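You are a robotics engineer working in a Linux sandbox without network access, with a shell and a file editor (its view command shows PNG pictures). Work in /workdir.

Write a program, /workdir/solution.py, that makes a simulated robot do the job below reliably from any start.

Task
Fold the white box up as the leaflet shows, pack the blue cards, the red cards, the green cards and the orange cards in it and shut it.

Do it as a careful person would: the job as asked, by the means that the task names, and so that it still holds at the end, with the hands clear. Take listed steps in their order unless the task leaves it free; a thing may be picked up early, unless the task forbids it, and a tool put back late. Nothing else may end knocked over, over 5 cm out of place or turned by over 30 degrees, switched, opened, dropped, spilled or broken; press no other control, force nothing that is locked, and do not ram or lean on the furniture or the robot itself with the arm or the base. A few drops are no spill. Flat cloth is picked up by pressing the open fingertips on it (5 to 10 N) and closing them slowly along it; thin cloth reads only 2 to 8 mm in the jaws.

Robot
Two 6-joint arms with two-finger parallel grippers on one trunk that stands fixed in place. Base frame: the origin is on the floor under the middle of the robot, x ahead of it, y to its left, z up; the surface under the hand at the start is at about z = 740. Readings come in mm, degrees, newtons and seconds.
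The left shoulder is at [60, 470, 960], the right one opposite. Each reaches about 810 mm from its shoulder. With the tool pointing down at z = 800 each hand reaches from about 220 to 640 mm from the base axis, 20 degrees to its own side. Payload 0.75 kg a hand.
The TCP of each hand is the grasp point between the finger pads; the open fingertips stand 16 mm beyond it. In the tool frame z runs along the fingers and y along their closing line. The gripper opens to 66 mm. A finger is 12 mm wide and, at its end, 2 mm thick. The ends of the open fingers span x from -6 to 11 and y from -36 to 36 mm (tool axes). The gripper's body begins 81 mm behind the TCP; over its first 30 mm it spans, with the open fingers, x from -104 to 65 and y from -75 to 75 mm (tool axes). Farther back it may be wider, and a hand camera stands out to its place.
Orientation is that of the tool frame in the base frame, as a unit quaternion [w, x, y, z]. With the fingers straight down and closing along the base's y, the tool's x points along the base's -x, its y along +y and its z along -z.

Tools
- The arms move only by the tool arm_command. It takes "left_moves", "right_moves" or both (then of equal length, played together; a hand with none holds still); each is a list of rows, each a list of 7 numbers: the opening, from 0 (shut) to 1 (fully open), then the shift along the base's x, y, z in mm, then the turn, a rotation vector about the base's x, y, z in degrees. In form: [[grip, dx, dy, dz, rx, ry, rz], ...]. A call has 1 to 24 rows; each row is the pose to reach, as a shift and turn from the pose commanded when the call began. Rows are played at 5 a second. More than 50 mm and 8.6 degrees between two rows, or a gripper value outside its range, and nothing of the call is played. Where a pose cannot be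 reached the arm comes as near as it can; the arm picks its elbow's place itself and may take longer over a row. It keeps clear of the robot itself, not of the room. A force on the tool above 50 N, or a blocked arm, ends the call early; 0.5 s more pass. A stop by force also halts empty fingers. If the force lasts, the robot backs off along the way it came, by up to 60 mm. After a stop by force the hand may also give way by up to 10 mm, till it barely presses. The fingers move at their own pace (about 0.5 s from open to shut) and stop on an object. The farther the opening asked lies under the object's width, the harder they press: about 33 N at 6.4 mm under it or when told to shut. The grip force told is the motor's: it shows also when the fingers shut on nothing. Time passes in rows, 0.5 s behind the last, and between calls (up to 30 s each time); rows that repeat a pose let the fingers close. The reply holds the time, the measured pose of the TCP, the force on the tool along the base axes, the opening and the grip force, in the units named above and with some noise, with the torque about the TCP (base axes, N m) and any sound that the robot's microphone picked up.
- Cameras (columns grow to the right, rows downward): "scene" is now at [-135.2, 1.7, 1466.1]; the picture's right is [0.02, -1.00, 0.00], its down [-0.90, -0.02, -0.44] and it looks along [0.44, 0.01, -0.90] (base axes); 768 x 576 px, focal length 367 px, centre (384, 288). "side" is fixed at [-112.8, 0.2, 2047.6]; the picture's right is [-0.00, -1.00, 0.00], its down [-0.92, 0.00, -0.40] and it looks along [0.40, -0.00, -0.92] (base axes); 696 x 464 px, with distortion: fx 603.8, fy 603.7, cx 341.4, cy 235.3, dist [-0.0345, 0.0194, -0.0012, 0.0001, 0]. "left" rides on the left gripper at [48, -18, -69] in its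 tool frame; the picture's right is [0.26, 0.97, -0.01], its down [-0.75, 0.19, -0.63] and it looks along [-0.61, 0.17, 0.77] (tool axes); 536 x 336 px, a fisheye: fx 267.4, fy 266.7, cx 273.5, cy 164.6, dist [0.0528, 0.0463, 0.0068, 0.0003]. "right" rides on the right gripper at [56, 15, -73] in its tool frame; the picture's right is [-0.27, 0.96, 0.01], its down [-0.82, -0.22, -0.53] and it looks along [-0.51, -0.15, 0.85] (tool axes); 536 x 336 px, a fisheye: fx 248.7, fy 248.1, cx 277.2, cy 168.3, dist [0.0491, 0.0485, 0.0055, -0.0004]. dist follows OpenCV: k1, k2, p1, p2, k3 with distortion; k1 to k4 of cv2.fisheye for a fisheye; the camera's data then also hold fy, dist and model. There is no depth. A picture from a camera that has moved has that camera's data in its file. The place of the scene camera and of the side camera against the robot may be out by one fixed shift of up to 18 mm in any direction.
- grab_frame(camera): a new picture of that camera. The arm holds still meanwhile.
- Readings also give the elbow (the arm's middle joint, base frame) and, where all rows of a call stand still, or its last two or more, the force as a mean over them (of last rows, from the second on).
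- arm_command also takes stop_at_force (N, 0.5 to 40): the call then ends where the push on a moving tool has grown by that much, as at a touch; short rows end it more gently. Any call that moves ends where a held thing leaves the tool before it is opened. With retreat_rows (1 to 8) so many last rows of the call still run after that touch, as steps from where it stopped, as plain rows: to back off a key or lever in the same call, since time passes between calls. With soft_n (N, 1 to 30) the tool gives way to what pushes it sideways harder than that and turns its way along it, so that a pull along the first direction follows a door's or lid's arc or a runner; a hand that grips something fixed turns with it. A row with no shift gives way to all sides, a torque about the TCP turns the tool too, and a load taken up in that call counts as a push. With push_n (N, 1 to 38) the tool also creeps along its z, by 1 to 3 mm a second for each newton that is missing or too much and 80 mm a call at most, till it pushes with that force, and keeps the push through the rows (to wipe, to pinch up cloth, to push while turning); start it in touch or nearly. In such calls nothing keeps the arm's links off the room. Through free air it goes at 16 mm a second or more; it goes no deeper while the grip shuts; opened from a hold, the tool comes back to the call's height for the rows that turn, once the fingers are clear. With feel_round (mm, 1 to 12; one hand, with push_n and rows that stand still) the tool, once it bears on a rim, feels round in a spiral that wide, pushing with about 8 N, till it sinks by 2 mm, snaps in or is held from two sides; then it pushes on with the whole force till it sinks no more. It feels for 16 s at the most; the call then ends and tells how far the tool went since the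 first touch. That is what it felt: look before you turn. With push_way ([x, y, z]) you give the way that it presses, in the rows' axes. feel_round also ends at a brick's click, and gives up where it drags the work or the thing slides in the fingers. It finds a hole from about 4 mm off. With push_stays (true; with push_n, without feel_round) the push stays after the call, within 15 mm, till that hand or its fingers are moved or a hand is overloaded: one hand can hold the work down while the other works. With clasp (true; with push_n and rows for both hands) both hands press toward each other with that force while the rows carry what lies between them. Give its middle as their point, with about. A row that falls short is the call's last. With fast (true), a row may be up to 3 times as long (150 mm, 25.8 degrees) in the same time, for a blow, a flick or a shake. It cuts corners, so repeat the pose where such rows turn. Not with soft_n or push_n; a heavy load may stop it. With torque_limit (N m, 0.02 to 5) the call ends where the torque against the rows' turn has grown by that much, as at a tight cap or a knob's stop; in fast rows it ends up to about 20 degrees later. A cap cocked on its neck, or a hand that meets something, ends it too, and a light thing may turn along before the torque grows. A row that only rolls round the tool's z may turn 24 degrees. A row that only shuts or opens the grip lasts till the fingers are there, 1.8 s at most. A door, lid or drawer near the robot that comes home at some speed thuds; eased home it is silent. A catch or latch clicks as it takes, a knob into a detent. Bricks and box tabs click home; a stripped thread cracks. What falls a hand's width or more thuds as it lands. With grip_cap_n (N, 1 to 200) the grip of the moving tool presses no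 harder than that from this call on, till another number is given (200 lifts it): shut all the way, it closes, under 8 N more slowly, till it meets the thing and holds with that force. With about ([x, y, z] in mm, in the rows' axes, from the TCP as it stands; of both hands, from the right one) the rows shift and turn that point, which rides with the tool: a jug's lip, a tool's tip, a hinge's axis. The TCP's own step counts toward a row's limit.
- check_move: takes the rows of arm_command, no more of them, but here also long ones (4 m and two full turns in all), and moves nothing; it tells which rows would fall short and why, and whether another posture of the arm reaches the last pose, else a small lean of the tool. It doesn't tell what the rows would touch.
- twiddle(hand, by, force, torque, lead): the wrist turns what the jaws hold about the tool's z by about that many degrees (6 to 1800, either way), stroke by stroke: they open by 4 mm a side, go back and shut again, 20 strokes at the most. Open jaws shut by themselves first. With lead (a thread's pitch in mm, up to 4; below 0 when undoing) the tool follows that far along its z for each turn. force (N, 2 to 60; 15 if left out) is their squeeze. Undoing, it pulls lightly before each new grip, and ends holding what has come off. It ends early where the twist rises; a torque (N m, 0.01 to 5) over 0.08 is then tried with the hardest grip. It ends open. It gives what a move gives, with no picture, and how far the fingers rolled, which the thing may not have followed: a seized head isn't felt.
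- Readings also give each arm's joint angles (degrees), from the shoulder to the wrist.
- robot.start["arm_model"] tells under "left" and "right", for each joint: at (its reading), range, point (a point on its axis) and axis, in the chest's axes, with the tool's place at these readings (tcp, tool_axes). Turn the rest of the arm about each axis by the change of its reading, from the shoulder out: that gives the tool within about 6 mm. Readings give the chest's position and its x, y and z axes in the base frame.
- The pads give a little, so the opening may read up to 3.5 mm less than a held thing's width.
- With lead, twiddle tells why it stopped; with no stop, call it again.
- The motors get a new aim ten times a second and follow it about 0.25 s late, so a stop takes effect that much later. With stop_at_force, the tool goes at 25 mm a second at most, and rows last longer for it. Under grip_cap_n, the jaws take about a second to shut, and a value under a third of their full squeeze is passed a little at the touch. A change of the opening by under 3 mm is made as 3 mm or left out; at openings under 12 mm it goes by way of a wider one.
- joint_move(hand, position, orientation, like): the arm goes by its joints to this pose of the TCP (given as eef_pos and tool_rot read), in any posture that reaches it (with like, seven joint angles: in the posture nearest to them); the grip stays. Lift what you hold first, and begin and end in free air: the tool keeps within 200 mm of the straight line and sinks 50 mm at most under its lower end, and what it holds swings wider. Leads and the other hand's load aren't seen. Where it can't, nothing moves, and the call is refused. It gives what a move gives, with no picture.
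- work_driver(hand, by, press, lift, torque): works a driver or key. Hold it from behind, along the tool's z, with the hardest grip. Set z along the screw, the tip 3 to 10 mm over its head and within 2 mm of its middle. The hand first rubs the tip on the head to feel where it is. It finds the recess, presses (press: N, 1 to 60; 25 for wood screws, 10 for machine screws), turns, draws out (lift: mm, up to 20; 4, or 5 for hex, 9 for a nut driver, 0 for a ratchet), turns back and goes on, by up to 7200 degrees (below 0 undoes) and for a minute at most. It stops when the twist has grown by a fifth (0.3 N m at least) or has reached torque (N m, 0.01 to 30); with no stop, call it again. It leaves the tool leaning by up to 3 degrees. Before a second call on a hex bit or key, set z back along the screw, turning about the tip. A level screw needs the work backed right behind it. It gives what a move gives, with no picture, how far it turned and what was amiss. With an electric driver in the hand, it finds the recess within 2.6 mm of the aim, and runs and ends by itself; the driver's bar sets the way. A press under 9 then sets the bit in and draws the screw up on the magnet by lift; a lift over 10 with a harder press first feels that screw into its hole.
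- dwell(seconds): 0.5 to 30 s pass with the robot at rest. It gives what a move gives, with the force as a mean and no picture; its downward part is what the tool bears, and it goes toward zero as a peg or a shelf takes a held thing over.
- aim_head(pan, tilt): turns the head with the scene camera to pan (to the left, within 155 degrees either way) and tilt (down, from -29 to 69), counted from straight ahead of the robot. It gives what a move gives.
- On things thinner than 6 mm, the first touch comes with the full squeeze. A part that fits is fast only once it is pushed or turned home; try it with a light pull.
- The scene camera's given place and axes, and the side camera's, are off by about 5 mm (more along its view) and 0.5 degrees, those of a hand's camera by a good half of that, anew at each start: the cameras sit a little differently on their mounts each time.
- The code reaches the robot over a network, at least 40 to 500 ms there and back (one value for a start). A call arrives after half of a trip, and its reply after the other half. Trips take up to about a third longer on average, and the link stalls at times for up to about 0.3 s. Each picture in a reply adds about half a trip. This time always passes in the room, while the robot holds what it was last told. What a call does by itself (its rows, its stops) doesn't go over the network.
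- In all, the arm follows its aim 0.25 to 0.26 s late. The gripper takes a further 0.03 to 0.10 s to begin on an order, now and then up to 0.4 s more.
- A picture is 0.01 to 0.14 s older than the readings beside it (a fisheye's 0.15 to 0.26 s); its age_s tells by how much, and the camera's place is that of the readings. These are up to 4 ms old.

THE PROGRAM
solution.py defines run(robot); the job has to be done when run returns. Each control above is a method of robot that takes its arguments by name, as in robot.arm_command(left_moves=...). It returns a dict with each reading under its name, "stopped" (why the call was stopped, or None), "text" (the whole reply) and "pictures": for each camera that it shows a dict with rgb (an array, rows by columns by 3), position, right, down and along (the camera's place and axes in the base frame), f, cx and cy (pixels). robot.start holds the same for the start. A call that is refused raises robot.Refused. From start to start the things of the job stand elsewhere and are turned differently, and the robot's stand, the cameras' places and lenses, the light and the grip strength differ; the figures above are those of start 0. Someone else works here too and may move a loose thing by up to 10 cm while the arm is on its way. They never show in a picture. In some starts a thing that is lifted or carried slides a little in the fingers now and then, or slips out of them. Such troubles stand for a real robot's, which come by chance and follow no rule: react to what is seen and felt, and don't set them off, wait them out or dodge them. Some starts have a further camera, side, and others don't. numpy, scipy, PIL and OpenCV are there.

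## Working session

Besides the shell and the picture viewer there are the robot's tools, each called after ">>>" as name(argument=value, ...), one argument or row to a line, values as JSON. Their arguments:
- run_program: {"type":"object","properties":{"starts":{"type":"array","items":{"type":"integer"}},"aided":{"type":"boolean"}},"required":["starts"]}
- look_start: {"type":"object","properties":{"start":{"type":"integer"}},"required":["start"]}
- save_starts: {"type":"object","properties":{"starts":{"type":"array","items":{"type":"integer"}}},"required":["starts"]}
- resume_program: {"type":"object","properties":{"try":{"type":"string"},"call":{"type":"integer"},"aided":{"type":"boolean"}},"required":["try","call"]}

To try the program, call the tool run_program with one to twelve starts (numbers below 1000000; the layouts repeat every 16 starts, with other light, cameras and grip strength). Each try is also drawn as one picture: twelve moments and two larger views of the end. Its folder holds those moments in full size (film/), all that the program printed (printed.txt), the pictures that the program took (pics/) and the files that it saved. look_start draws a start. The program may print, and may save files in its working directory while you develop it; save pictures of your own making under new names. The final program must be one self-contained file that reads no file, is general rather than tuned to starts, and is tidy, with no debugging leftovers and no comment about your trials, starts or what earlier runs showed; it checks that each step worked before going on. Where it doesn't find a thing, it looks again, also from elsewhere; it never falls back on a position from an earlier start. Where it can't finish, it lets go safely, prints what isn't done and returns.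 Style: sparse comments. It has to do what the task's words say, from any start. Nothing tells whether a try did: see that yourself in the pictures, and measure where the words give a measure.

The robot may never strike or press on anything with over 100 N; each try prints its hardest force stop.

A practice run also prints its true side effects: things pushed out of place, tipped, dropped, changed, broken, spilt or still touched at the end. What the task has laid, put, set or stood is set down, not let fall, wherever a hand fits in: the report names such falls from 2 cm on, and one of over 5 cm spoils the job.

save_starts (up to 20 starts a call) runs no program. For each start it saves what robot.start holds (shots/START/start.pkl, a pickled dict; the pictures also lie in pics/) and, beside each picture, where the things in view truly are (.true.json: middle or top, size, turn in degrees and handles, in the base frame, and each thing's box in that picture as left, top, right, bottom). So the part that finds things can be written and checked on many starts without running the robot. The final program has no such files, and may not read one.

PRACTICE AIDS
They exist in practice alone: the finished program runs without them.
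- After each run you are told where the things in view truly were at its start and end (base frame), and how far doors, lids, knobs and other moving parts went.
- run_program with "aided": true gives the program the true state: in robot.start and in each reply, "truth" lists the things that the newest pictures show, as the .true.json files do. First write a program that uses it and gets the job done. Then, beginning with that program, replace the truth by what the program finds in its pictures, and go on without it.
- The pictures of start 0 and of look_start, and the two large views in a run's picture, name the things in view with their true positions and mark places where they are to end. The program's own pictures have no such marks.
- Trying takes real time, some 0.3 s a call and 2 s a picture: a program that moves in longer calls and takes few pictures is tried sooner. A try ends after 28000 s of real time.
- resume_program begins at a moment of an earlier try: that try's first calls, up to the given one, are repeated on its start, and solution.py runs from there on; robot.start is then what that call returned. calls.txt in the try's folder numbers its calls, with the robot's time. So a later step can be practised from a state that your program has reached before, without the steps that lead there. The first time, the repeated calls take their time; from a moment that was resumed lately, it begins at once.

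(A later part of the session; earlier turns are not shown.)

>>> run_program(
  starts=[54,51,12,4,9,20,2,14],
  aided=true,
)

```text
start 54: the program ran to its end; ended at 1223 s after 564 calls; force stops 0; side effects: none; picture: runs/081_start54/film.png
truly, at the start (base frame, mm): white box middle [486.0, -121.0, 745.0], turned 8.0 degrees; blue cards middle [617.0, -347.0, 754.0], turned 105.0 degrees; white box inside top [485.0, -119.0, 747.0], turned 8.0 degrees; red cards middle [426.0, -471.0, 754.0], turned 65.0 degrees; green cards middle [419.0, 417.0, 754.0], turned -64.0 degrees; orange cards middle [379.0, 284.0, 754.0], turned 67.0 degrees; white box left lid wing middle [338.0, 72.0, 745.0], turned to 0.0 degrees (shut 90.0, open 0.0); white box left front ear middle [370.0, -245.0, 745.0], turned to -0.0 degrees (shut 90.0, open 0.0); white box lid flap middle [445.0, 181.0, 745.0], turned to 0.0 degrees (shut 90.0, open 0.0); white box left side middle [356.0, -138.0, 745.0], turned to 0.0 degrees (shut 90.0, open 0.0); white box lid middle [458.0, 85.0, 745.0], turned to 0.0 degrees (shut 90.0, open 0.0); white box left back ear middle [342.0, -33.0, 745.0], turned to 0.0 degrees (shut 90.0, open 0.0); white box front wall middle [500.0, -226.0, 745.0], turned to -0.0 degrees (shut 90.0, open 0.0); white box wall top middle [504.0, -254.0, 745.0], turned to -0.0 degrees (shut 90.0, open 0.0); white box back wall middle [471.0, -15.0, 745.0], turned to -0.0 degrees (shut 90.0, open 0.0); white box inner wall middle [507.0, -281.0, 745.0], turned to -0.0 degrees (shut 90.0, open 0.0)
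truly, at the end (base frame, mm): white box middle [407.0, -34.0, 745.0], turned -2.0 degrees; blue cards middle [365.0, -32.0, 757.0], turned -92.0 degrees; white box inside top [408.0, -33.0, 747.0], turned -2.0 degrees; red cards middle [444.0, -32.0, 757.0], turned 89.0 degrees; green cards middle [446.0, -29.0, 776.0], turned -93.0 degrees; orange cards middle [367.0, -18.0, 776.0], turned -91.0 degrees; white box left front ear middle [327.0, -110.0, 770.0], turned to 89.6 degrees (shut 90.0, open 0.0); white box wall top middle [405.0, -113.0, 794.0], turned to 89.0 degrees (shut 90.0, open 0.0); white box front wall middle [405.0, -116.0, 770.0], turned to 89.4 degrees (shut 90.0, open 0.0); white box inner wall middle [405.0, -109.0, 770.0], turned to 90.1 degrees (shut 90.0, open 0.0); white box lid flap middle [405.0, -104.0, 772.0], turned to 86.4 degrees (shut 90.0, open 0.0); white box left back ear middle [331.0, 47.0, 770.0], turned to 89.4 degrees (shut 90.0, open 0.0); white box right front ear middle [482.0, -115.0, 770.0], turned to 89.6 degrees (shut 90.0, open 0.0); white box left side middle [301.0, -31.0, 770.0], turned to 89.5 degrees (shut 90.0, open 0.0); white box left lid wing middle [306.0, -27.0, 774.0], turned to 89.9 degrees (shut 90.0, open 0.0); white box back wall middle [410.0, 48.0, 770.0], turned to 87.5 degrees (shut 90.0, open 0.0)
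truly, parts that move: white box left lid wing turns from 90 (shut) to 0 (open) degrees: 0 at the start, -0.8 to 172 on the way, 89.9 at the end; white box left front ear turns from 90 (shut) to 0 (open) degrees: -0 at the start, -1.7 to 172 on the way, 89.6 at the end; white box lid flap turns from 90 (shut) to 0 (open) degrees: 0 at the start, 0 to 122.8 on the way, 86.4 at the end; white box left side turns from 90 (shut) to 0 (open) degrees: 0 at the start, -1.7 to 135.5 on the way, 89.5 at the end; white box lid turns from 90 (shut) to 0 (open) degrees: 0 at the start, -0.5 to 93.3 on the way, 93.3 at the end; white box left back ear turns from 90 (shut) to 0 (open) degrees: 0 at the start, -14.1 to 172 on the way, 89.4 at the end; white box front wall turns from 90 (shut) to 0 (open) degrees: -0 at the start, -0 to 91.5 on the way, 89.4 at the end; white box wall top turns from 90 (shut) to 0 (open) degrees: -0 at the start, -0 to 157.8 on the way, 89 at the end
DONE

start 51: the program ran to its end; ended at 1169 s after 526 calls; force stops 0; side effects: none; picture: runs/081_start51/film.png
truly, at the start (base frame, mm): white box middle [355.0, -21.0, 732.0], turned 6.0 degrees; blue cards middle [334.0, -354.0, 740.0], turned 179.0 degrees; white box inside top [355.0, -20.0, 733.0], turned 6.0 degrees; red cards middle [536.0, -380.0, 740.0], turned -41.0 degrees; green cards middle [339.0, 376.0, 740.0], turned -173.0 degrees; orange cards middle [569.0, 236.0, 740.0], turned -164.0 degrees; white box lid middle [332.0, 185.0, 732.0], turned to 0.0 degrees (shut 90.0, open 0.0); white box right lid wing middle [452.0, 201.0, 732.0], turned to 0.0 degrees (shut 90.0, open 0.0); white box front wall middle [367.0, -127.0, 732.0], turned to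 -0.0 degrees (shut 90.0, open 0.0); white box wall top middle [370.0, -155.0, 732.0], turned to -0.0 degrees (shut 90.0, open 0.0); white box back wall middle [344.0, 84.0, 732.0], turned to -0.0 degrees (shut 90.0, open 0.0); white box inner wall middle [373.0, -182.0, 732.0], turned to -0.0 degrees (shut 90.0, open 0.0); white box left front ear middle [237.0, -143.0, 732.0], turned to -0.0 degrees (shut 90.0, open 0.0); white box lid flap middle [322.0, 281.0, 732.0], turned to 0.0 degrees (shut 90.0, open 0.0); white box right back ear middle [474.0, 98.0, 732.0], turned to 0.0 degrees (shut 90.0, open 0.0); white box left side middle [225.0, -36.0, 732.0], turned to 0.0 degrees (shut 90.0, open 0.0)
truly, at the end (base frame, mm): white box middle [399.0, -32.0, 732.0], turned -2.0 degrees; blue cards middle [357.0, -26.0, 743.0], turned 88.0 degrees; white box inside top [399.0, -31.0, 733.0], turned -2.0 degrees; red cards middle [438.0, -24.0, 743.0], turned 88.0 degrees; green cards middle [437.0, -21.0, 761.0], turned -93.0 degrees; orange cards middle [358.0, -22.0, 761.0], turned 87.0 degrees; white box left front ear middle [319.0, -108.0, 756.0], turned to 89.6 degrees (shut 90.0, open 0.0); white box wall top middle [396.0, -111.0, 781.0], turned to 92.7 degrees (shut 90.0, open 0.0); white box front wall middle [396.0, -114.0, 756.0], turned to 89.4 degrees (shut 90.0, open 0.0); white box inner wall middle [396.0, -107.0, 756.0], turned to 86.5 degrees (shut 90.0, open 0.0); white box lid flap middle [396.0, -102.0, 754.0], turned to 84.9 degrees (shut 90.0, open 0.0); white box left back ear middle [323.0, 49.0, 756.0], turned to 89.5 degrees (shut 90.0, open 0.0); white box right front ear middle [473.0, -113.0, 757.0], turned to 89.6 degrees (shut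 90.0, open 0.0); white box left side middle [292.0, -28.0, 756.0], turned to 90.2 degrees (shut 90.0, open 0.0); white box left lid wing middle [297.0, -24.0, 759.0], turned to 90.8 degrees (shut 90.0, open 0.0); white box back wall middle [402.0, 50.0, 756.0], turned to 87.6 degrees (shut 90.0, open 0.0)
truly, parts that move: white box lid turns from 90 (shut) to 0 (open) degrees: 0 at the start, -0.5 to 94.7 on the way, 94.7 at the end; white box right lid wing turns from 90 (shut) to 0 (open) degrees: 0 at the start, 0 to 172 on the way, 88.9 at the end; white box front wall turns from 90 (shut) to 0 (open) degrees: -0 at the start, -0 to 91.5 on the way, 89.4 at the end; white box wall top turns from 90 (shut) to 0 (open) degrees: -0 at the start, -0 to 157.7 on the way, 92.7 at the end; white box back wall turns from 90 (shut) to 0 (open) degrees: -0 at the start, -0.6 to 90.6 on the way, 87.6 at the end; white box inner wall turns from 90 (shut) to 0 (open) degrees: -0 at the start, -0 to 107.7 on the way, 86.5 at the end; white box left front ear turns from 90 (shut) to 0 (open) degrees: -0 at the start, -4.3 to 172 on the way, 89.6 at the end; white box lid flap turns from 90 (shut) to 0 (open) degrees: 0 at the start, 0 to 122.7 on the way, 84.9 at the end
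DONE

start 12: the program ran to its end; ended at 1360 s after 609 calls; force stops 0; side effects: none; picture: runs/081_start12/film.png
truly, at the start (base frame, mm): white box middle [401.0, -1.0, 742.0], turned 7.0 degrees; blue cards middle [533.0, 395.0, 749.0], turned 81.0 degrees; white box inside top [401.0, 0.0, 743.0], turned 7.0 degrees; red cards middle [432.0, -282.0, 749.0], turned 125.0 degrees; green cards middle [311.0, 410.0, 749.0], turned -127.0 degrees; orange cards middle [641.0, -221.0, 749.0], turned -64.0 degrees; white box lid flap middle [362.0, 300.0, 742.0], turned to 0.0 degrees (shut 90.0, open 0.0); white box right lid wing middle [494.0, 223.0, 742.0], turned to 0.0 degrees (shut 90.0, open 0.0); white box lid middle [374.0, 204.0, 742.0], turned to 0.0 degrees (shut 90.0, open 0.0); white box back wall middle [387.0, 104.0, 742.0], turned to -0.0 degrees (shut 90.0, open 0.0); white box right back ear middle [517.0, 120.0, 742.0], turned to 0.0 degrees (shut 90.0, open 0.0); white box left lid wing middle [254.0, 192.0, 742.0], turned to 0.0 degrees (shut 90.0, open 0.0); white box left side middle [271.0, -18.0, 742.0], turned to 0.0 degrees (shut 90.0, open 0.0); white box left front ear middle [285.0, -125.0, 742.0], turned to -0.0 degrees (shut 90.0, open 0.0); white box front wall middle [415.0, -107.0, 742.0], turned to -0.0 degrees (shut 90.0, open 0.0); white box wall top middle [418.0, -135.0, 742.0], turned to -0.0 degrees (shut 90.0, open 0.0)
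truly, at the end (base frame, mm): white box middle [401.0, -28.0, 742.0], turned 0.0 degrees; blue cards middle [362.0, -19.0, 752.0], turned 90.0 degrees; white box inside top [401.0, -26.0, 743.0], turned 0.0 degrees; red cards middle [441.0, -19.0, 752.0], turned -90.0 degrees; green cards middle [443.0, -19.0, 769.0], turned -90.0 degrees; orange cards middle [361.0, -20.0, 769.0], turned 90.0 degrees; white box left front ear middle [324.0, -106.0, 766.0], turned to 89.6 degrees (shut 90.0, open 0.0); white box wall top middle [401.0, -106.0, 791.0], turned to 88.4 degrees (shut 90.0, open 0.0); white box front wall middle [401.0, -109.0, 766.0], turned to 89.4 degrees (shut 90.0, open 0.0); white box inner wall middle [401.0, -102.0, 767.0], turned to 90.8 degrees (shut 90.0, open 0.0); white box lid flap middle [401.0, -98.0, 767.0], turned to 86.0 degrees (shut 90.0, open 0.0); white box left back ear middle [322.0, 51.0, 766.0], turned to 89.6 degrees (shut 90.0, open 0.0); white box right front ear middle [479.0, -106.0, 766.0], turned to 89.6 degrees (shut 90.0, open 0.0); white box left side middle [295.0, -27.0, 766.0], turned to 89.4 degrees (shut 90.0, open 0.0); white box left lid wing middle [300.0, -23.0, 770.0], turned to 90.5 degrees (shut 90.0, open 0.0); white box back wall middle [401.0, 55.0, 766.0], turned to 87.5 degrees (shut 90.0, open 0.0)
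truly, parts that move: white box lid flap turns from 90 (shut) to 0 (open) degrees: 0 at the start, 0 to 122.8 on the way, 86 at the end; white box right lid wing turns from 90 (shut) to 0 (open) degrees: 0 at the start, 0 to 172 on the way, 89.3 at the end; white box lid turns from 90 (shut) to 0 (open) degrees: 0 at the start, -1 to 93.7 on the way, 93.7 at the end; white box back wall turns from 90 (shut) to 0 (open) degrees: -0 at the start, -0.4 to 90.6 on the way, 87.5 at the end; white box right back ear turns from 90 (shut) to 0 (open) degrees: 0 at the start, -9.4 to 172 on the way, 89.6 at the end; white box left lid wing turns from 90 (shut) to 0 (open) degrees: 0 at the start, 0 to 172 on the way, 90.5 at the end; white box left side turns from 90 (shut) to 0 (open) degrees: 0 at the start, 0 to 135.1 on the way, 89.4 at the end; white box left front ear turns from 90 (shut) to 0 (open) degrees: -0 at the start, -1.2 to 172 on the way, 89.6 at the end
DONE

start 4: the program ran to its end; ended at 1209 s after 617 calls; force stops 0; side effects: none; picture: runs/081_start4/film.png
truly, at the start (base frame, mm): white box middle [426.0, 64.0, 740.0], turned 176.0 degrees; blue cards middle [304.0, -374.0, 748.0], turned 161.0 degrees; white box inside top [426.0, 63.0, 742.0], turned 176.0 degrees; red cards middle [570.0, 404.0, 748.0], turned -108.0 degrees; green cards middle [307.0, 354.0, 748.0], turned -109.0 degrees; orange cards middle [437.0, -316.0, 748.0], turned -20.0 degrees; white box right front ear middle [303.0, 181.0, 740.0], turned to -0.0 degrees (shut 90.0, open 0.0); white box wall top middle [435.0, 198.0, 740.0], turned to -0.0 degrees (shut 90.0, open 0.0); white box front wall middle [434.0, 170.0, 740.0], turned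 to -0.0 degrees (shut 90.0, open 0.0); white box inner wall middle [437.0, 225.0, 740.0], turned to -0.0 degrees (shut 90.0, open 0.0); white box right lid wing middle [291.0, -137.0, 740.0], turned to 0.0 degrees (shut 90.0, open 0.0); white box lid middle [412.0, -142.0, 740.0], turned to 0.0 degrees (shut 90.0, open 0.0); white box right back ear middle [288.0, -32.0, 740.0], turned to 0.0 degrees (shut 90.0, open 0.0); white box right side middle [295.0, 73.0, 740.0], turned to 0.0 degrees (shut 90.0, open 0.0); white box lid flap middle [405.0, -239.0, 740.0], turned to 0.0 degrees (shut 90.0, open 0.0); white box back wall middle [419.0, -42.0, 740.0], turned to -0.0 degrees (shut 90.0, open 0.0)
truly, at the end (base frame, mm): white box middle [399.0, 29.0, 740.0], turned -180.0 degrees; blue cards middle [356.0, 20.0, 751.0], turned 90.0 degrees; white box inside top [399.0, 28.0, 742.0], turned -180.0 degrees; red cards middle [437.0, 28.0, 751.0], turned 90.0 degrees; green cards middle [438.0, 25.0, 768.0], turned 90.0 degrees; orange cards middle [355.0, 24.0, 768.0], turned -90.0 degrees; white box right front ear middle [321.0, 107.0, 765.0], turned to 89.6 degrees (shut 90.0, open 0.0); white box wall top middle [398.0, 108.0, 789.0], turned to 92.0 degrees (shut 90.0, open 0.0); white box front wall middle [398.0, 111.0, 765.0], turned to 89.4 degrees (shut 90.0, open 0.0); white box inner wall middle [398.0, 104.0, 765.0], turned to 87.1 degrees (shut 90.0, open 0.0); white box lid flap middle [398.0, 100.0, 766.0], turned to 86.1 degrees (shut 90.0, open 0.0); white box right back ear middle [320.0, -50.0, 765.0], turned to 89.4 degrees (shut 90.0, open 0.0); white box left front ear middle [476.0, 108.0, 765.0], turned to 89.6 degrees (shut 90.0,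 open 0.0); white box right side middle [292.0, 29.0, 765.0], turned to 90.0 degrees (shut 90.0, open 0.0); white box right lid wing middle [297.0, 25.0, 769.0], turned to 90.0 degrees (shut 90.0, open 0.0); white box back wall middle [399.0, -53.0, 765.0], turned to 87.5 degrees (shut 90.0, open 0.0)
truly, parts that move: white box right front ear turns from 90 (shut) to 0 (open) degrees: -0 at the start, -3.7 to 172 on the way, 89.6 at the end; white box wall top turns from 90 (shut) to 0 (open) degrees: -0 at the start, -0 to 157.8 on the way, 92 at the end; white box front wall turns from 90 (shut) to 0 (open) degrees: -0 at the start, -0 to 91.4 on the way, 89.4 at the end; white box inner wall turns from 90 (shut) to 0 (open) degrees: -0 at the start, -0 to 102 on the way, 87.1 at the end; white box right lid wing turns from 90 (shut) to 0 (open) degrees: 0 at the start, 0 to 172 on the way, 90 at the end; white box lid turns from 90 (shut) to 0 (open) degrees: 0 at the start, -0.9 to 93.6 on the way, 93.6 at the end; white box right back ear turns from 90 (shut) to 0 (open) degrees: 0 at the start, -8.4 to 172 on the way, 89.4 at the end; white box right side turns from 90 (shut) to 0 (open) degrees: 0 at the start, 0 to 136.5 on the way, 90 at the end
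packing the orange cards: the orange cards were moved
DONE

start 9: the program ran to its end; ended at 1184 s after 633 calls; force stops 0; side effects: none; picture: runs/081_start9/film.png
truly, at the start (base frame, mm): white box middle [420.0, -64.0, 745.0], turned -14.0 degrees; blue cards middle [456.0, -349.0, 752.0], turned -167.0 degrees; white box inside top [420.0, -62.0, 746.0], turned -14.0 degrees; red cards middle [527.0, 320.0, 752.0], turned -91.0 degrees; green cards middle [413.0, 316.0, 752.0], turned -129.0 degrees; orange cards middle [293.0, -338.0, 752.0], turned -112.0 degrees; white box left back ear middle [319.0, 71.0, 745.0], turned to 0.0 degrees (shut 90.0, open 0.0); white box wall top middle [387.0, -194.0, 745.0], turned to -0.0 degrees (shut 90.0, open 0.0); white box front wall middle [394.0, -167.0, 745.0], turned to -0.0 degrees (shut 90.0, open 0.0); white box inner wall middle [380.0, -220.0, 745.0], turned to -0.0 degrees (shut 90.0, open 0.0); white box left lid wing middle [355.0, 170.0, 745.0], turned to 0.0 degrees (shut 90.0, open 0.0); white box right front ear middle [520.0, -200.0, 745.0], turned to -0.0 degrees (shut 90.0, open 0.0); white box back wall middle [446.0, 39.0, 745.0], turned to -0.0 degrees (shut 90.0, open 0.0); white box left side middle [293.0, -31.0, 745.0], turned to 0.0 degrees (shut 90.0, open 0.0); white box lid middle [471.0, 137.0, 745.0], turned to 0.0 degrees (shut 90.0, open 0.0); white box left front ear middle [267.0, -136.0, 745.0], turned to -0.0 degrees (shut 90.0, open 0.0)
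truly, at the end (base frame, mm): white box middle [402.0, -31.0, 745.0], turned -1.0 degrees; blue cards middle [361.0, -25.0, 755.0], turned 89.0 degrees; white box inside top [402.0, -30.0, 746.0], turned -1.0 degrees; red cards middle [444.0, -27.0, 755.0], turned 89.0 degrees; green cards middle [442.0, -22.0, 772.0], turned -92.0 degrees; orange cards middle [363.0, -24.0, 772.0], turned 88.0 degrees; white box left front ear middle [323.0, -108.0, 770.0], turned to 89.6 degrees (shut 90.0, open 0.0); white box wall top middle [400.0, -110.0, 794.0], turned to 89.0 degrees (shut 90.0, open 0.0); white box front wall middle [400.0, -113.0, 770.0], turned to 89.4 degrees (shut 90.0, open 0.0); white box inner wall middle [400.0, -106.0, 770.0], turned to 90.1 degrees (shut 90.0, open 0.0); white box lid flap middle [400.0, -102.0, 774.0], turned to 87.1 degrees (shut 90.0, open 0.0); white box left back ear middle [325.0, 49.0, 770.0], turned to 89.5 degrees (shut 90.0, open 0.0); white box right front ear middle [478.0, -112.0, 770.0], turned to 89.6 degrees (shut 90.0, open 0.0); white box left side middle [295.0, -29.0, 770.0], turned to 89.2 degrees (shut 90.0, open 0.0); white box left lid wing middle [300.0, -25.0, 775.0], turned to 89.2 degrees (shut 90.0, open 0.0); white box back wall middle [404.0, 51.0, 770.0], turned to 87.4 degrees (shut 90.0, open 0.0)
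truly, parts that move: white box left back ear turns from 90 (shut) to 0 (open) degrees: 0 at the start, -11.4 to 172 on the way, 89.5 at the end; white box wall top turns from 90 (shut) to 0 (open) degrees: -0 at the start, -0.1 to 157.9 on the way, 89 at the end; white box front wall turns from 90 (shut) to 0 (open) degrees: -0 at the start, -0 to 91.5 on the way, 89.4 at the end; white box inner wall turns from 90 (shut) to 0 (open) degrees: -0 at the start, -0 to 109.1 on the way, 90.1 at the end; white box left lid wing turns from 90 (shut) to 0 (open) degrees: 0 at the start, 0 to 172 on the way, 89.2 at the end; white box right front ear turns from 90 (shut) to 0 (open) degrees: -0 at the start, -0 to 172 on the way, 89.6 at the end; white box back wall turns from 90 (shut) to 0 (open) degrees: -0 at the start, -0.6 to 90.6 on the way, 87.4 at the end; white box left side turns from 90 (shut) to 0 (open) degrees: 0 at the start, 0 to 136.6 on the way, 89.2 at the end
DONE

start 20: the program ran to its end; ended at 1056 s after 471 calls; force stops 0; side effects: none; picture: runs/081_start20/film.png
truly, at the start (base frame, mm): white box middle [426.0, 64.0, 740.0], turned 176.0 degrees; blue cards middle [304.0, -374.0, 748.0], turned 161.0 degrees; white box inside top [426.0, 63.0, 742.0], turned 176.0 degrees; red cards middle [570.0, 404.0, 748.0], turned -108.0 degrees; green cards middle [307.0, 354.0, 748.0], turned -109.0 degrees; orange cards middle [437.0, -316.0, 748.0], turned -20.0 degrees; white box right back ear middle [288.0, -32.0, 740.0], turned to 0.0 degrees (shut 90.0, open 0.0); white box right lid wing middle [291.0, -137.0, 740.0], turned to 0.0 degrees (shut 90.0, open 0.0); white box back wall middle [419.0, -42.0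, 740.0], turned to -0.0 degrees (shut 90.0, open 0.0); white box lid middle [412.0, -143.0, 740.0], turned to 0.0 degrees (shut 90.0, open 0.0); white box right side middle [295.0, 73.0, 740.0], turned to 0.0 degrees (shut 90.0, open 0.0); white box lid flap middle [405.0, -239.0, 740.0], turned to 0.0 degrees (shut 90.0, open 0.0); white box left lid wing middle [532.0, -154.0, 740.0], turned to 0.0 degrees (shut 90.0, open 0.0); white box left back ear middle [550.0, -50.0, 740.0], turned to 0.0 degrees (shut 90.0, open 0.0); white box right front ear middle [303.0, 181.0, 740.0], turned to -0.0 degrees (shut 90.0, open 0.0); white box front wall middle [434.0, 170.0, 740.0], turned to -0.0 degrees (shut 90.0, open 0.0)
truly, at the end (base frame, mm): white box middle [416.0, 120.0, 740.0], turned 178.0 degrees; blue cards middle [304.0, -374.0, 748.0], turned 161.0 degrees; white box inside top [416.0, 118.0, 742.0], turned 178.0 degrees; red cards middle [570.0, 404.0, 748.0], turned -108.0 degrees; green cards middle [308.0, 371.0, 748.0], turned -1.0 degrees; orange cards middle [439.0, -347.0, 748.0], turned 0.0 degrees; white box wall top middle [419.0, 198.0, 790.0], turned to 86.2 degrees (shut 90.0, open 0.0); white box lid flap middle [403.0, -184.0, 740.0], turned to 0.1 degrees (shut 90.0, open 0.0); white box front wall middle [419.0, 201.0, 765.0], turned to 89.4 degrees (shut 90.0, open 0.0); white box inner wall middle [419.0, 194.0, 766.0], turned to 92.9 degrees (shut 90.0, open 0.0); white box left front ear middle [497.0, 195.0, 765.0], turned to 89.6 degrees (shut 90.0, open 0.0); white box right front ear middle [342.0, 201.0, 765.0], turned to 89.6 degrees (shut 90.0, open 0.0); white box lid middle [407.0, -88.0, 740.0], turned to 0.0 degrees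 (shut 90.0, open 0.0); white box right lid wing middle [286.0, -86.0, 743.0], turned to 7.8 degrees (shut 90.0, open 0.0); white box left lid wing middle [528.0, -96.0, 740.0], turned to 0.1 degrees (shut 90.0, open 0.0); white box left side middle [523.0, 115.0, 765.0], turned to 89.0 degrees (shut 90.0, open 0.0)
truly, parts that move: white box right back ear turns from 90 (shut) to 0 (open) degrees: 0 at the start, -14.1 to 172 on the way, 82.6 at the end; white box right lid wing turns from 90 (shut) to 0 (open) degrees: 0 at the start, 0 to 35.4 on the way, 7.8 at the end; white box back wall turns from 90 (shut) to 0 (open) degrees: -0 at the start, -0.2 to 10.1 on the way, -0 at the end; white box lid turns from 90 (shut) to 0 (open) degrees: 0 at the start, -0.9 to 1.6 on the way, 0 at the end; white box right side turns from 90 (shut) to 0 (open) degrees: 0 at the start, 0 to 137.7 on the way, 90.2 at the end; white box lid flap turns from 90 (shut) to 0 (open) degrees: 0 at the start, 0 to 0.1 on the way, 0.1 at the end; white box left lid wing turns from 90 (shut) to 0 (open) degrees: 0 at the start, 0 to 3.7 on the way, 0.1 at the end; white box left back ear turns from 90 (shut) to 0 (open) degrees: 0 at the start, -7.7 to 172 on the way, 90.9 at the end
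EXC

start 2: the program ran to its end; ended at 1513 s after 655 calls; force stops 0; side effects: none; picture: runs/081_start2/film.png
truly, at the start (base frame, mm): white box middle [397.0, -72.0, 749.0], turned 14.0 degrees; blue cards middle [385.0, -375.0, 757.0], turned 126.0 degrees; white box inside top [397.0, -70.0, 750.0], turned 14.0 degrees; red cards middle [650.0, -230.0, 757.0], turned 118.0 degrees; green cards middle [271.0, 359.0, 757.0], turned -46.0 degrees; orange cards middle [431.0, 387.0, 757.0], turned -110.0 degrees; white box left side middle [270.0, -104.0, 749.0], turned to 0.0 degrees (shut 90.0, open 0.0); white box left front ear middle [296.0, -208.0, 749.0], turned to -0.0 degrees (shut 90.0, open 0.0); white box front wall middle [423.0, -175.0, 749.0], turned to -0.0 degrees (shut 90.0, open 0.0); white box wall top middle [430.0, -202.0, 749.0], turned to -0.0 degrees (shut 90.0, open 0.0); white box inner wall middle [437.0, -229.0, 749.0], turned to -0.0 degrees (shut 90.0, open 0.0); white box left back ear middle [244.0, -2.0, 749.0], turned to 0.0 degrees (shut 90.0, open 0.0); white box back wall middle [371.0, 31.0, 749.0], turned to -0.0 degrees (shut 90.0, open 0.0); white box right side middle [524.0, -40.0, 749.0], turned to 0.0 degrees (shut 90.0, open 0.0); white box right front ear middle [550.0, -144.0, 749.0], turned to -0.0 degrees (shut 90.0, open 0.0); white box left lid wing middle [228.0, 102.0, 749.0], turned to 0.0 degrees (shut 90.0, open 0.0)
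truly, at the end (base frame, mm): white box middle [407.0, -28.0, 749.0], turned 0.0 degrees; blue cards middle [363.0, -25.0, 760.0], turned 89.0 degrees; white box inside top [407.0, -27.0, 750.0], turned 0.0 degrees; red cards middle [445.0, -28.0, 760.0], turned -90.0 degrees; green cards middle [447.0, -16.0, 778.0], turned 91.0 degrees; orange cards middle [367.0, -21.0, 778.0], turned 90.0 degrees; white box left front ear middle [330.0, -107.0, 774.0], turned to 89.6 degrees (shut 90.0, open 0.0); white box wall top middle [407.0, -107.0, 798.0], turned to 91.1 degrees (shut 90.0, open 0.0); white box front wall middle [407.0, -110.0, 774.0], turned to 89.4 degrees (shut 90.0, open 0.0); white box inner wall middle [407.0, -103.0, 774.0], turned to 88.1 degrees (shut 90.0, open 0.0); white box lid flap middle [407.0, -98.0, 775.0], turned to 86.1 degrees (shut 90.0, open 0.0); white box left back ear middle [328.0, 50.0, 774.0], turned to 89.5 degrees (shut 90.0, open 0.0); white box right front ear middle [485.0, -107.0, 774.0], turned to 89.6 degrees (shut 90.0, open 0.0); white box left side middle [300.0, -28.0, 774.0], turned to 89.4 degrees (shut 90.0, open 0.0); white box left lid wing middle [305.0, -24.0, 777.0], turned to 90.1 degrees (shut 90.0, open 0.0); white box back wall middle [407.0, 54.0, 774.0], turned to 87.6 degrees (shut 90.0, open 0.0)
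truly, parts that move: white box left side turns from 90 (shut) to 0 (open) degrees: 0 at the start, 0 to 139.4 on the way, 89.4 at the end; white box left front ear turns from 90 (shut) to 0 (open) degrees: -0 at the start, -9.6 to 172 on the way, 89.6 at the end; white box front wall turns from 90 (shut) to 0 (open) degrees: -0 at the start, -0 to 91.5 on the way, 89.4 at the end; white box wall top turns from 90 (shut) to 0 (open) degrees: -0 at the start, -0 to 157.1 on the way, 91.1 at the end; white box inner wall turns from 90 (shut) to 0 (open) degrees: -0 at the start, -0 to 109.1 on the way, 88.1 at the end; white box left back ear turns from 90 (shut) to 0 (open) degrees: 0 at the start, -18.7 to 172 on the way, 89.5 at the end; white box back wall turns from 90 (shut) to 0 (open) degrees: -0 at the start, -0.9 to 90.6 on the way, 87.6 at the end; white box right side turns from 90 (shut) to 0 (open) degrees: 0 at the start, 0 to 131.5 on the way, 89.4 at the end
DONE

start 14: the program ran to its end; ended at 640 s after 271 calls; force stops 0; side effects: none; picture: runs/081_start14/film.png
truly, at the start (base frame, mm): white box middle [425.0, -101.0, 748.0], turned -5.0 degrees; blue cards middle [399.0, 328.0, 757.0], turned 85.0 degrees; white box inside top [425.0, -100.0, 750.0], turned -5.0 degrees; red cards middle [622.0, 289.0, 757.0], turned -141.0 degrees; green cards middle [274.0, -397.0, 757.0], turned -91.0 degrees; orange cards middle [496.0, -389.0, 757.0], turned 33.0 degrees; white box left back ear middle [305.0, 16.0, 748.0], turned to 0.0 degrees (shut 90.0, open 0.0); white box left lid wing middle [325.0, 119.0, 748.0], turned to 0.0 degrees (shut 90.0, open 0.0); white box wall top middle [413.0, -235.0, 748.0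], turned to -0.0 degrees (shut 90.0, open 0.0); white box front wall middle [415.0, -207.0, 748.0], turned to -0.0 degrees (shut 90.0, open 0.0); white box inner wall middle [410.0, -262.0, 748.0], turned to -0.0 degrees (shut 90.0, open 0.0); white box left front ear middle [285.0, -196.0, 748.0], turned to -0.0 degrees (shut 90.0, open 0.0); white box left side middle [295.0, -89.0, 748.0], turned to 0.0 degrees (shut 90.0, open 0.0); white box back wall middle [435.0, 4.0, 748.0], turned to -0.0 degrees (shut 90.0, open 0.0); white box lid middle [445.0, 105.0, 748.0], turned to 0.0 degrees (shut 90.0, open 0.0); white box right front ear middle [546.0, -221.0, 748.0], turned to -0.0 degrees (shut 90.0, open 0.0)
truly, at the end (base frame, mm): white box middle [421.0, -72.0, 748.0], turned 1.0 degrees; blue cards middle [395.0, 355.0, 757.0], turned 0.0 degrees; white box inside top [421.0, -71.0, 750.0], turned 1.0 degrees; red cards middle [622.0, 289.0, 757.0], turned -141.0 degrees; green cards middle [274.0, -397.0, 757.0], turned -91.0 degrees; orange cards middle [496.0, -389.0, 757.0], turned 33.0 degrees; white box lid flap middle [418.0, 231.0, 748.0], turned to -0.0 degrees (shut 90.0, open 0.0); white box inner wall middle [423.0, -234.0, 750.0], turned to 0.3 degrees (shut 90.0, open 0.0); white box wall top middle [423.0, -207.0, 749.0], turned to 0.3 degrees (shut 90.0, open 0.0); white box front wall middle [422.0, -179.0, 749.0], turned to 0.9 degrees (shut 90.0, open 0.0); white box lid middle [419.0, 135.0, 748.0], turned to 0.0 degrees (shut 90.0, open 0.0); white box left front ear middle [292.0, -181.0, 752.0], turned to 0.5 degrees (shut 90.0, open 0.0); white box right front ear middle [553.0, -178.0, 748.0], turned to 0.1 degrees (shut 90.0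, open 0.0); white box right lid wing middle [540.0, 139.0, 748.0], turned to 0.0 degrees (shut 90.0, open 0.0); white box left lid wing middle [298.0, 136.0, 749.0], turned to 1.4 degrees (shut 90.0, open 0.0); white box back wall middle [420.0, 34.0, 748.0], turned to -0.0 degrees (shut 90.0, open 0.0)
truly, parts that move: white box left back ear turns from 90 (shut) to 0 (open) degrees: 0 at the start, 0 to 1.1 on the way, 1 at the end; white box left lid wing turns from 90 (shut) to 0 (open) degrees: 0 at the start, 0 to 1.5 on the way, 1.4 at the end; white box wall top turns from 90 (shut) to 0 (open) degrees: -0 at the start, -0 to 0.6 on the way, 0.3 at the end; white box front wall turns from 90 (shut) to 0 (open) degrees: -0 at the start, -0 to 3.7 on the way, 0.9 at the end; white box inner wall turns from 90 (shut) to 0 (open) degrees: -0 at the start, -0 to 0.4 on the way, 0.3 at the end; white box left front ear turns from 90 (shut) to 0 (open) degrees: -0 at the start, -0 to 0.5 on the way, 0.5 at the end; white box left side turns from 90 (shut) to 0 (open) degrees: 0 at the start, 0 to 33.7 on the way, 7.5 at the end; white box back wall turns from 90 (shut) to 0 (open) degrees: -0 at the start, -0 to 9.7 on the way, -0 at the end
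EXC
```

```bash
cd /workdir; R=081 W=170 ./lg 'FORCE|tipped|levered|TROUBLE|AGAIN|Trace|DONE'
```

```text
## runs/081_start12 14:18
0 FORCE {'near wing', 'near side'}
121 tipped (49 -53 158) d(1 -3 -4) F(6 4 -4) g1.8 | (397 -71 803 -1 35) back=2 front=2 Lside=35 Rside=85
128 levered near side err -1.6 1.0 y0.1 | (417 -71 742 -1 0) back=-0 Lwing=4 Lside=8 Rside=69
340 AGAIN folding the far wing
347 tipped (90 226 145) d(-6 1 -5) F(13 -3 2) g58.9 | (397 -117 805 3 37) Lwing=36 Rwing=4
353 levered near wing err -0.1 1.9 y-0.6 inner-38 nbe+12| (418 -117 742 3 0) Lwing=9 Rwing=1
360 tipped (-70 206 147) d(21 -13 -10) F(-10 -8 0) g58.1 | (445 -115 810 3 41) Lwing=27 Rwing=40
366 levered far wing err 0.4 1.9 y-0.6 inner-38 nw-10 nbe+12| (418 -117 742 3 0) Lwing=22 Rwing=12
433 AGAIN folding the flap
609 DONE
## runs/081_start14 14:18
0 FORCE {'far wing', 'far side'}
71 tipped (98 -51 152) d(-7 -1 -8) F(14 4 2) g58.8 | (389 -77 808 1 34) back=10 front=4 Lside=34 Rside=5
78 levered near side err -1.1 0.3 y-0.2 | (407 -72 748 2 0) back=-0 front=1 Lwing=2 Lside=8 Rside=1
86 tipped (-58 -22 156) d(39 18 -11) F(-4 3 -2) g58.0 | 
93 levered far side err -3.0 0.1 y-0.6 fs+11| (400 -75 748 1 0) 
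119 AGAIN folding the far side
127 tipped (-61 -22 153) d(37 18 -14) F(2 -4 -2) g58.2 | 
134 levered far side err -2.3 0.2 y-0.3 fs+11| (411 -82 748 -4 0) 
148 AGAIN folding the far side
156 tipped (-64 -21 151) d(34 19 -16) F(0 -1 -3) g58.0 | 
163 levered far side err -3.4 0.2 y-0.5 fs+11| (402 -87 748 -5 0) 
189 AGAIN folding the far side
197 tipped (-61 -22 153) d(37 18 -15) F(-1 0 -3) g58.0 | 
204 levered far side err -1.8 -0.1 y-0.2 fs+11| (408 -81 748 -1 0) 
230 AGAIN folding the far side
238 tipped (-62 -21 151) d(36 19 -17) F(-1 -1 -4) g58.0 | 
245 levered far side err -2.1 0.5 y-0.8 fs+11| (405 -81 748 -1 0) 
271 AGAIN folding the far side
271 Traceback (most recent call last):  line 1978, in run main(job, RESUME and RESUME[0])  line 2022, in main job.insist(*s, tries=TRIES)  line 1398, in insist raise Unfi
## runs/081_start2 14:18
0 FORCE {'far wing', 'far side'}
56 tipped (103 -55 155) d(-2 -5 -5) F(14 4 4) g59.4 | (397 -74 809 -1 34) back=10 front=4 Lside=34 Rside=7
63 levered near side err -0.9 0.3 y-0.7 | (414 -71 749 -1 0) back=-0 front=1 Lside=8 Rside=0
71 tipped (-61 -19 151) d(37 21 -16) F(1 -2 -2) g58.3 | Lside=10
78 levered far side err -2.4 0.3 y-0.6 fs+11| (404 -75 749 -3 0) Lside=8
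104 AGAIN folding the far side
112 tipped (-60 -21 150) d(38 19 -17) F(0 0 -3) g57.6 | 
119 levered far side err -2.0 -0.4 y-0.1 fs+11| (414 -78 749 -1 0) 
133 AGAIN folding the far side
141 tipped (-89 -38 160) d(9 2 -8) F(-2 -6 2) g59.2 | (432 -82 809 -3 34) back=10 front=4 Lside=33 Rside=34
148 levered far side err 2.2 -0.1 y-0.1 ns-7| (410 -83 749 -3 0) back=-0 front=1 Lside=18 Rwing=2 Rside=7
355 tipped (93 226 147) d(-3 1 -3) F(15 -4 4) g59.0 | (396 -131 809 2 35) Lwing=34 Rwing=4
361 levered near wing err -1.1 0.8 y0.0 inner-36 nbe+13| (411 -136 749 1 0) Lwing=8 Rwing=1
368 tipped (-56 201 144) d(34 -18 -12) F(-6 -7 1) g58.1 | (415 -137 749 2 0) 
374 levered far wing err -0.7 0.4 y-0.3 inner-36 fw+11 nbe+13| (407 -129 749 4 0) Lwing=7
401 AGAIN folding the far wing
408 tipped (-54 199 144) d(36 -20 -12) F(-8 -9 -1) g58.3 | (423 -123 749 2 0) Lwing=10
414 levered far wing err -1.0 1.1 y-0.5 inner-35 fw+8 nbe+13| (417 -118 749 4 0) Lwing=7 Rwing=2
655 DONE
## runs/081_start20 14:18
0 FORCE {'far wing', 'far side'}
71 tipped (103 -52 157) d(-2 -2 -3) F(15 3 4) g59.5 | (395 78 801 -179 35) back=10 front=4 Lside=7 Rside=35
78 levered near side err -0.8 -0.5 y-0.1 | (413 77 740 -179 0) back=-0 front=1 Lside=-0 Rside=8
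86 tipped (-92 -36 158) d(7 4 -10) F(-7 0 -1) g58.9 | (430 76 795 -179 31) back=9 front=4 Lside=31 Rside=36
93 levered far side err 0.7 0.2 y-0.0 ns-12| (413 76 740 -178 0) back=-0 front=1 Lside=7 Rside=24
303 tipped (93 225 149) d(-3 0 -1) F(16 -5 4) g59.2 | (389 128 802 178 36) Lwing=4 Rwing=35
309 levered near wing err -1.0 -0.9 y0.2 inner-39 nfe+8 nbe+9| (408 129 740 178 0) Lwing=1 Rwing=8
316 tipped (-57 201 145) d(33 -18 -11) F(-8 -8 0) g58.3 | Rwing=12
322 levered far wing err -0.7 -0.4 y-0.2 inner-38 fw+11 nfe+8 nbe+9| (405 125 740 177 0) Rwing=8
336 AGAIN folding the far wing
343 tipped (-57 200 144) d(33 -19 -12) F(-8 -9 -1) g58.3 | Rwing=12
349 levered far wing err -0.7 -0.7 y0.3 inner-38 fw+11 nfe+8 nbe+9| (404 121 740 175 0) Rwing=8
377 AGAIN folding the far wing
384 tipped (-56 199 144) d(34 -20 -13) F(-9 -9 -1) g58.3 | Rwing=12
390 levered far wing err -1.0 -1.1 y0.5 inner-37 fw+11 nfe+8 nbe+9| (412 119 740 178 0) Rwing=8
404 AGAIN folding the far wing
411 tipped (-55 200 144) d(36 -19 -13) F(-8 -10 -1) g58.0 | Rwing=11
417 levered far wing err -0.8 -1.2 y-0.1 inner-37 fw+11 nfe+8 nbe+9| (410 115 740 177 0) Rwing=8
444 AGAIN folding the far wing
451 tipped (-55 200 144) d(36 -19 -12) F(-9 -10 -1) g58.0 | Rwing=12
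457 levered far wing err -0.7 -0.5 y0.4 inner-36 fw+11 nfe+8 nbe+9| (414 121 740 178 0) Rwing=8
471 AGAIN folding the far wing
471 Traceback (most recent call last):  line 1978, in run main(job, RESUME and RESUME[0])  line 2022, in main job.insist(*s, tries=TRIES)  line 1398, in insist raise Unfi
## runs/081_start4 14:18
0 FORCE {'near side', 'near wing'}
88 AGAIN folding the far side
96 tipped (101 -53 154) d(-3 -3 -6) F(13 3 2) g59.4 | (387 75 801 -178 34) back=10 front=4 Lside=6 Rside=34
103 levered near side err -0.3 0.3 y-0.1 | (406 74 740 -178 0) back=0 front=1 Lside=1 Rside=9
111 tipped (-89 -32 157) d(10 8 -11) F(-12 9 0) g58.7 | (429 75 798 -177 33) back=10 front=4 Lside=33 Rside=32
118 levered far side err 1.0 0.5 y-0.0 | (408 76 740 -177 0) back=-0 front=1 Lside=9 Rside=15
354 tipped (47 225 150) d(-1 0 -1) F(7 -6 -3) g1.7 | (393 134 803 179 37) Lwing=85 Rwing=36
360 levered near wing err -0.7 -0.3 y0.1 inner-36 nbe+12| (415 136 740 179 0) Lwing=83 Rwing=8
491 TROUBLE packing the orange cards the orange cards were moved | 
495 AGAIN packing the orange cards
617 DONE
## runs/081_start51 14:18
0 FORCE set()
526 DONE
## runs/081_start54 14:18
0 FORCE set()
109 AGAIN folding the far side
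117 tipped (-107 -41 153) d(-3 -1 -7) F(-14 9 2) g58.9 | (431 -81 806 -3 34) back=10 front=4 Lside=7 Rside=34
124 levered far side err -0.3 -2.8 y1.5 ns-16| (409 -82 745 -3 0) back=0 front=1 Lside=16 Rwing=2 Rside=9
564 DONE
## runs/081_start9 14:18
0 FORCE {'near side', 'near wing'}
108 tipped (48 -53 158) d(1 -3 -4) F(8 4 -4) g1.9 | (394 -76 807 0 35) back=2 front=2 Lside=35 Rside=85
115 levered near side err -1.8 0.1 y-0.4 | (414 -73 745 0 0) back=-0 Lside=8 Rside=67
369 tipped (46 224 149) d(-2 -1 -2) F(6 -6 -4) g1.9 | (392 -127 807 0 36) Lwing=35 Rwing=85
375 levered near wing err -0.5 0.3 y0.2 inner-38 fw+8 nbe+10| (415 -129 745 0 0) Lwing=8 Rwing=83
633 DONE
```

```bash
cd /workdir; for s in 4 12 54; do echo $s; grep -E " in \(|pried" runs/081_start$s/log.txt | cut -c1-110; done; grep -B3 -A3 "orange cards were" runs/081_start4/log.txt | cut -c1-150
```

```text
4
68 in (155 -58 2) d(-2 -3 0) F(24 3 1) g61.1 | 
75 pried 6 12 m340 (94 -10 9) d(-59 45 -8) F(9 6 -3) g58.1 | (426 65 740 180 0) 
326 in (144 226 6) d(-1 1 4) F(25 -3 2) g60.4 | (413 137 740 -180 0) 
334 pried 7 12 m329 (106 209 20) d(-32 -16 -5) F(11 1 0) g58.7 | (413 136 740 180 0) Lwing=82
394 in (2 323 3) d(2 -3 3) F(-4 26 16) g61.1 | (402 175 740 -179 0) Lbe=92
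401 pried 6 11 m180 (3 317 22) d(3 -5 5) F(-4 27 2) g61.1 | flap=28
600 in (4 -76 55) d(4 -3 -2) F(0 -4 1) g59.7 | lid=77 flap=104
12
96 in (154 -57 3) d(-3 -2 2) F(24 3 1) g61.5 | 
100 pried 3 2 m345 (145 -58 32) d(-3 -3 1) F(24 5 6) g60.1 | Rside=35
322 in (140 226 5) d(-5 1 3) F(23 -2 5) g60.3 | 
327 pried 4 7 m333 (78 188 8) d(-63 -37 -12) F(2 -2 0) g58.1 | 
414 in (-1 322 2) d(-1 -4 3) F(-7 26 11) g60.6 | Rbe=92
421 pried 6 12 m186 (-25 260 34) d(-25 -62 18) F(0 1 -3) g58.2 | 
438 in (-1 322 3) d(-1 -4 3) F(-12 30 12) g61.3 | 
446 pried 7 8 m186 (-26 264 42) d(-26 -54 18) F(-3 5 2) g58.2 | flap=42
592 in (2 -73 56) d(2 -1 -1) F(1 -3 2) g59.9 | lid=75
54
91 in (154 -58 3) d(-3 -3 1) F(16 -1 2) g60.7 | 
96 pried 4 6 m275 (97 -18 8) d(-55 37 -12) F(5 3 -2) g57.7 | (411 -80 745 -3 0) 
143 in (-133 45 1) d(23 -5 0) F(-12 -3 3) g58.8 | Lside=47
144 pried 0 2 m-41 (-111 39 9) d(45 -11 1) F(-2 2 -9) g58.4 | Lside=76
333 in (143 228 6) d(-2 3 4) F(30 -5 2) g61.1 | 
341 pried 7 6 m259 (104 214 13) d(-33 -11 -15) F(15 -5 0) g59.0 | Rwing=79
375 in (-140 218 -1) d(5 3 -2) F(-21 9 4) g60.2 | 
380 pried 4 5 m-35 (-134 218 22) d(4 3 -3) F(-18 4 0) g60.2 | Lwing=33
397 in (1 322 2) d(1 -4 2) F(-5 25 15) g61.1 | 
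402 pried 4 8 m111 (4 314 23) d(4 -8 4) F(0 19 1) g60.8 | (400 -177 745 -2 0) flap=31
547 in (1 -72 57) d(1 1 1) F(1 -2 1) g60.1 | lid=75 flap=106
489 packs o(-3 3 0 0) s1.9
489 grasp orange 0.0 -89.4 20
491 inspect 112 o(46 1 1 -2) s0.8
491 TROUBLE packing the orange cards the orange cards were moved | 
495 AGAIN packing the orange cards
497 packs o(-3 3 0 0) s2.0
497 grasp orange 0.0 -89.4 20
```

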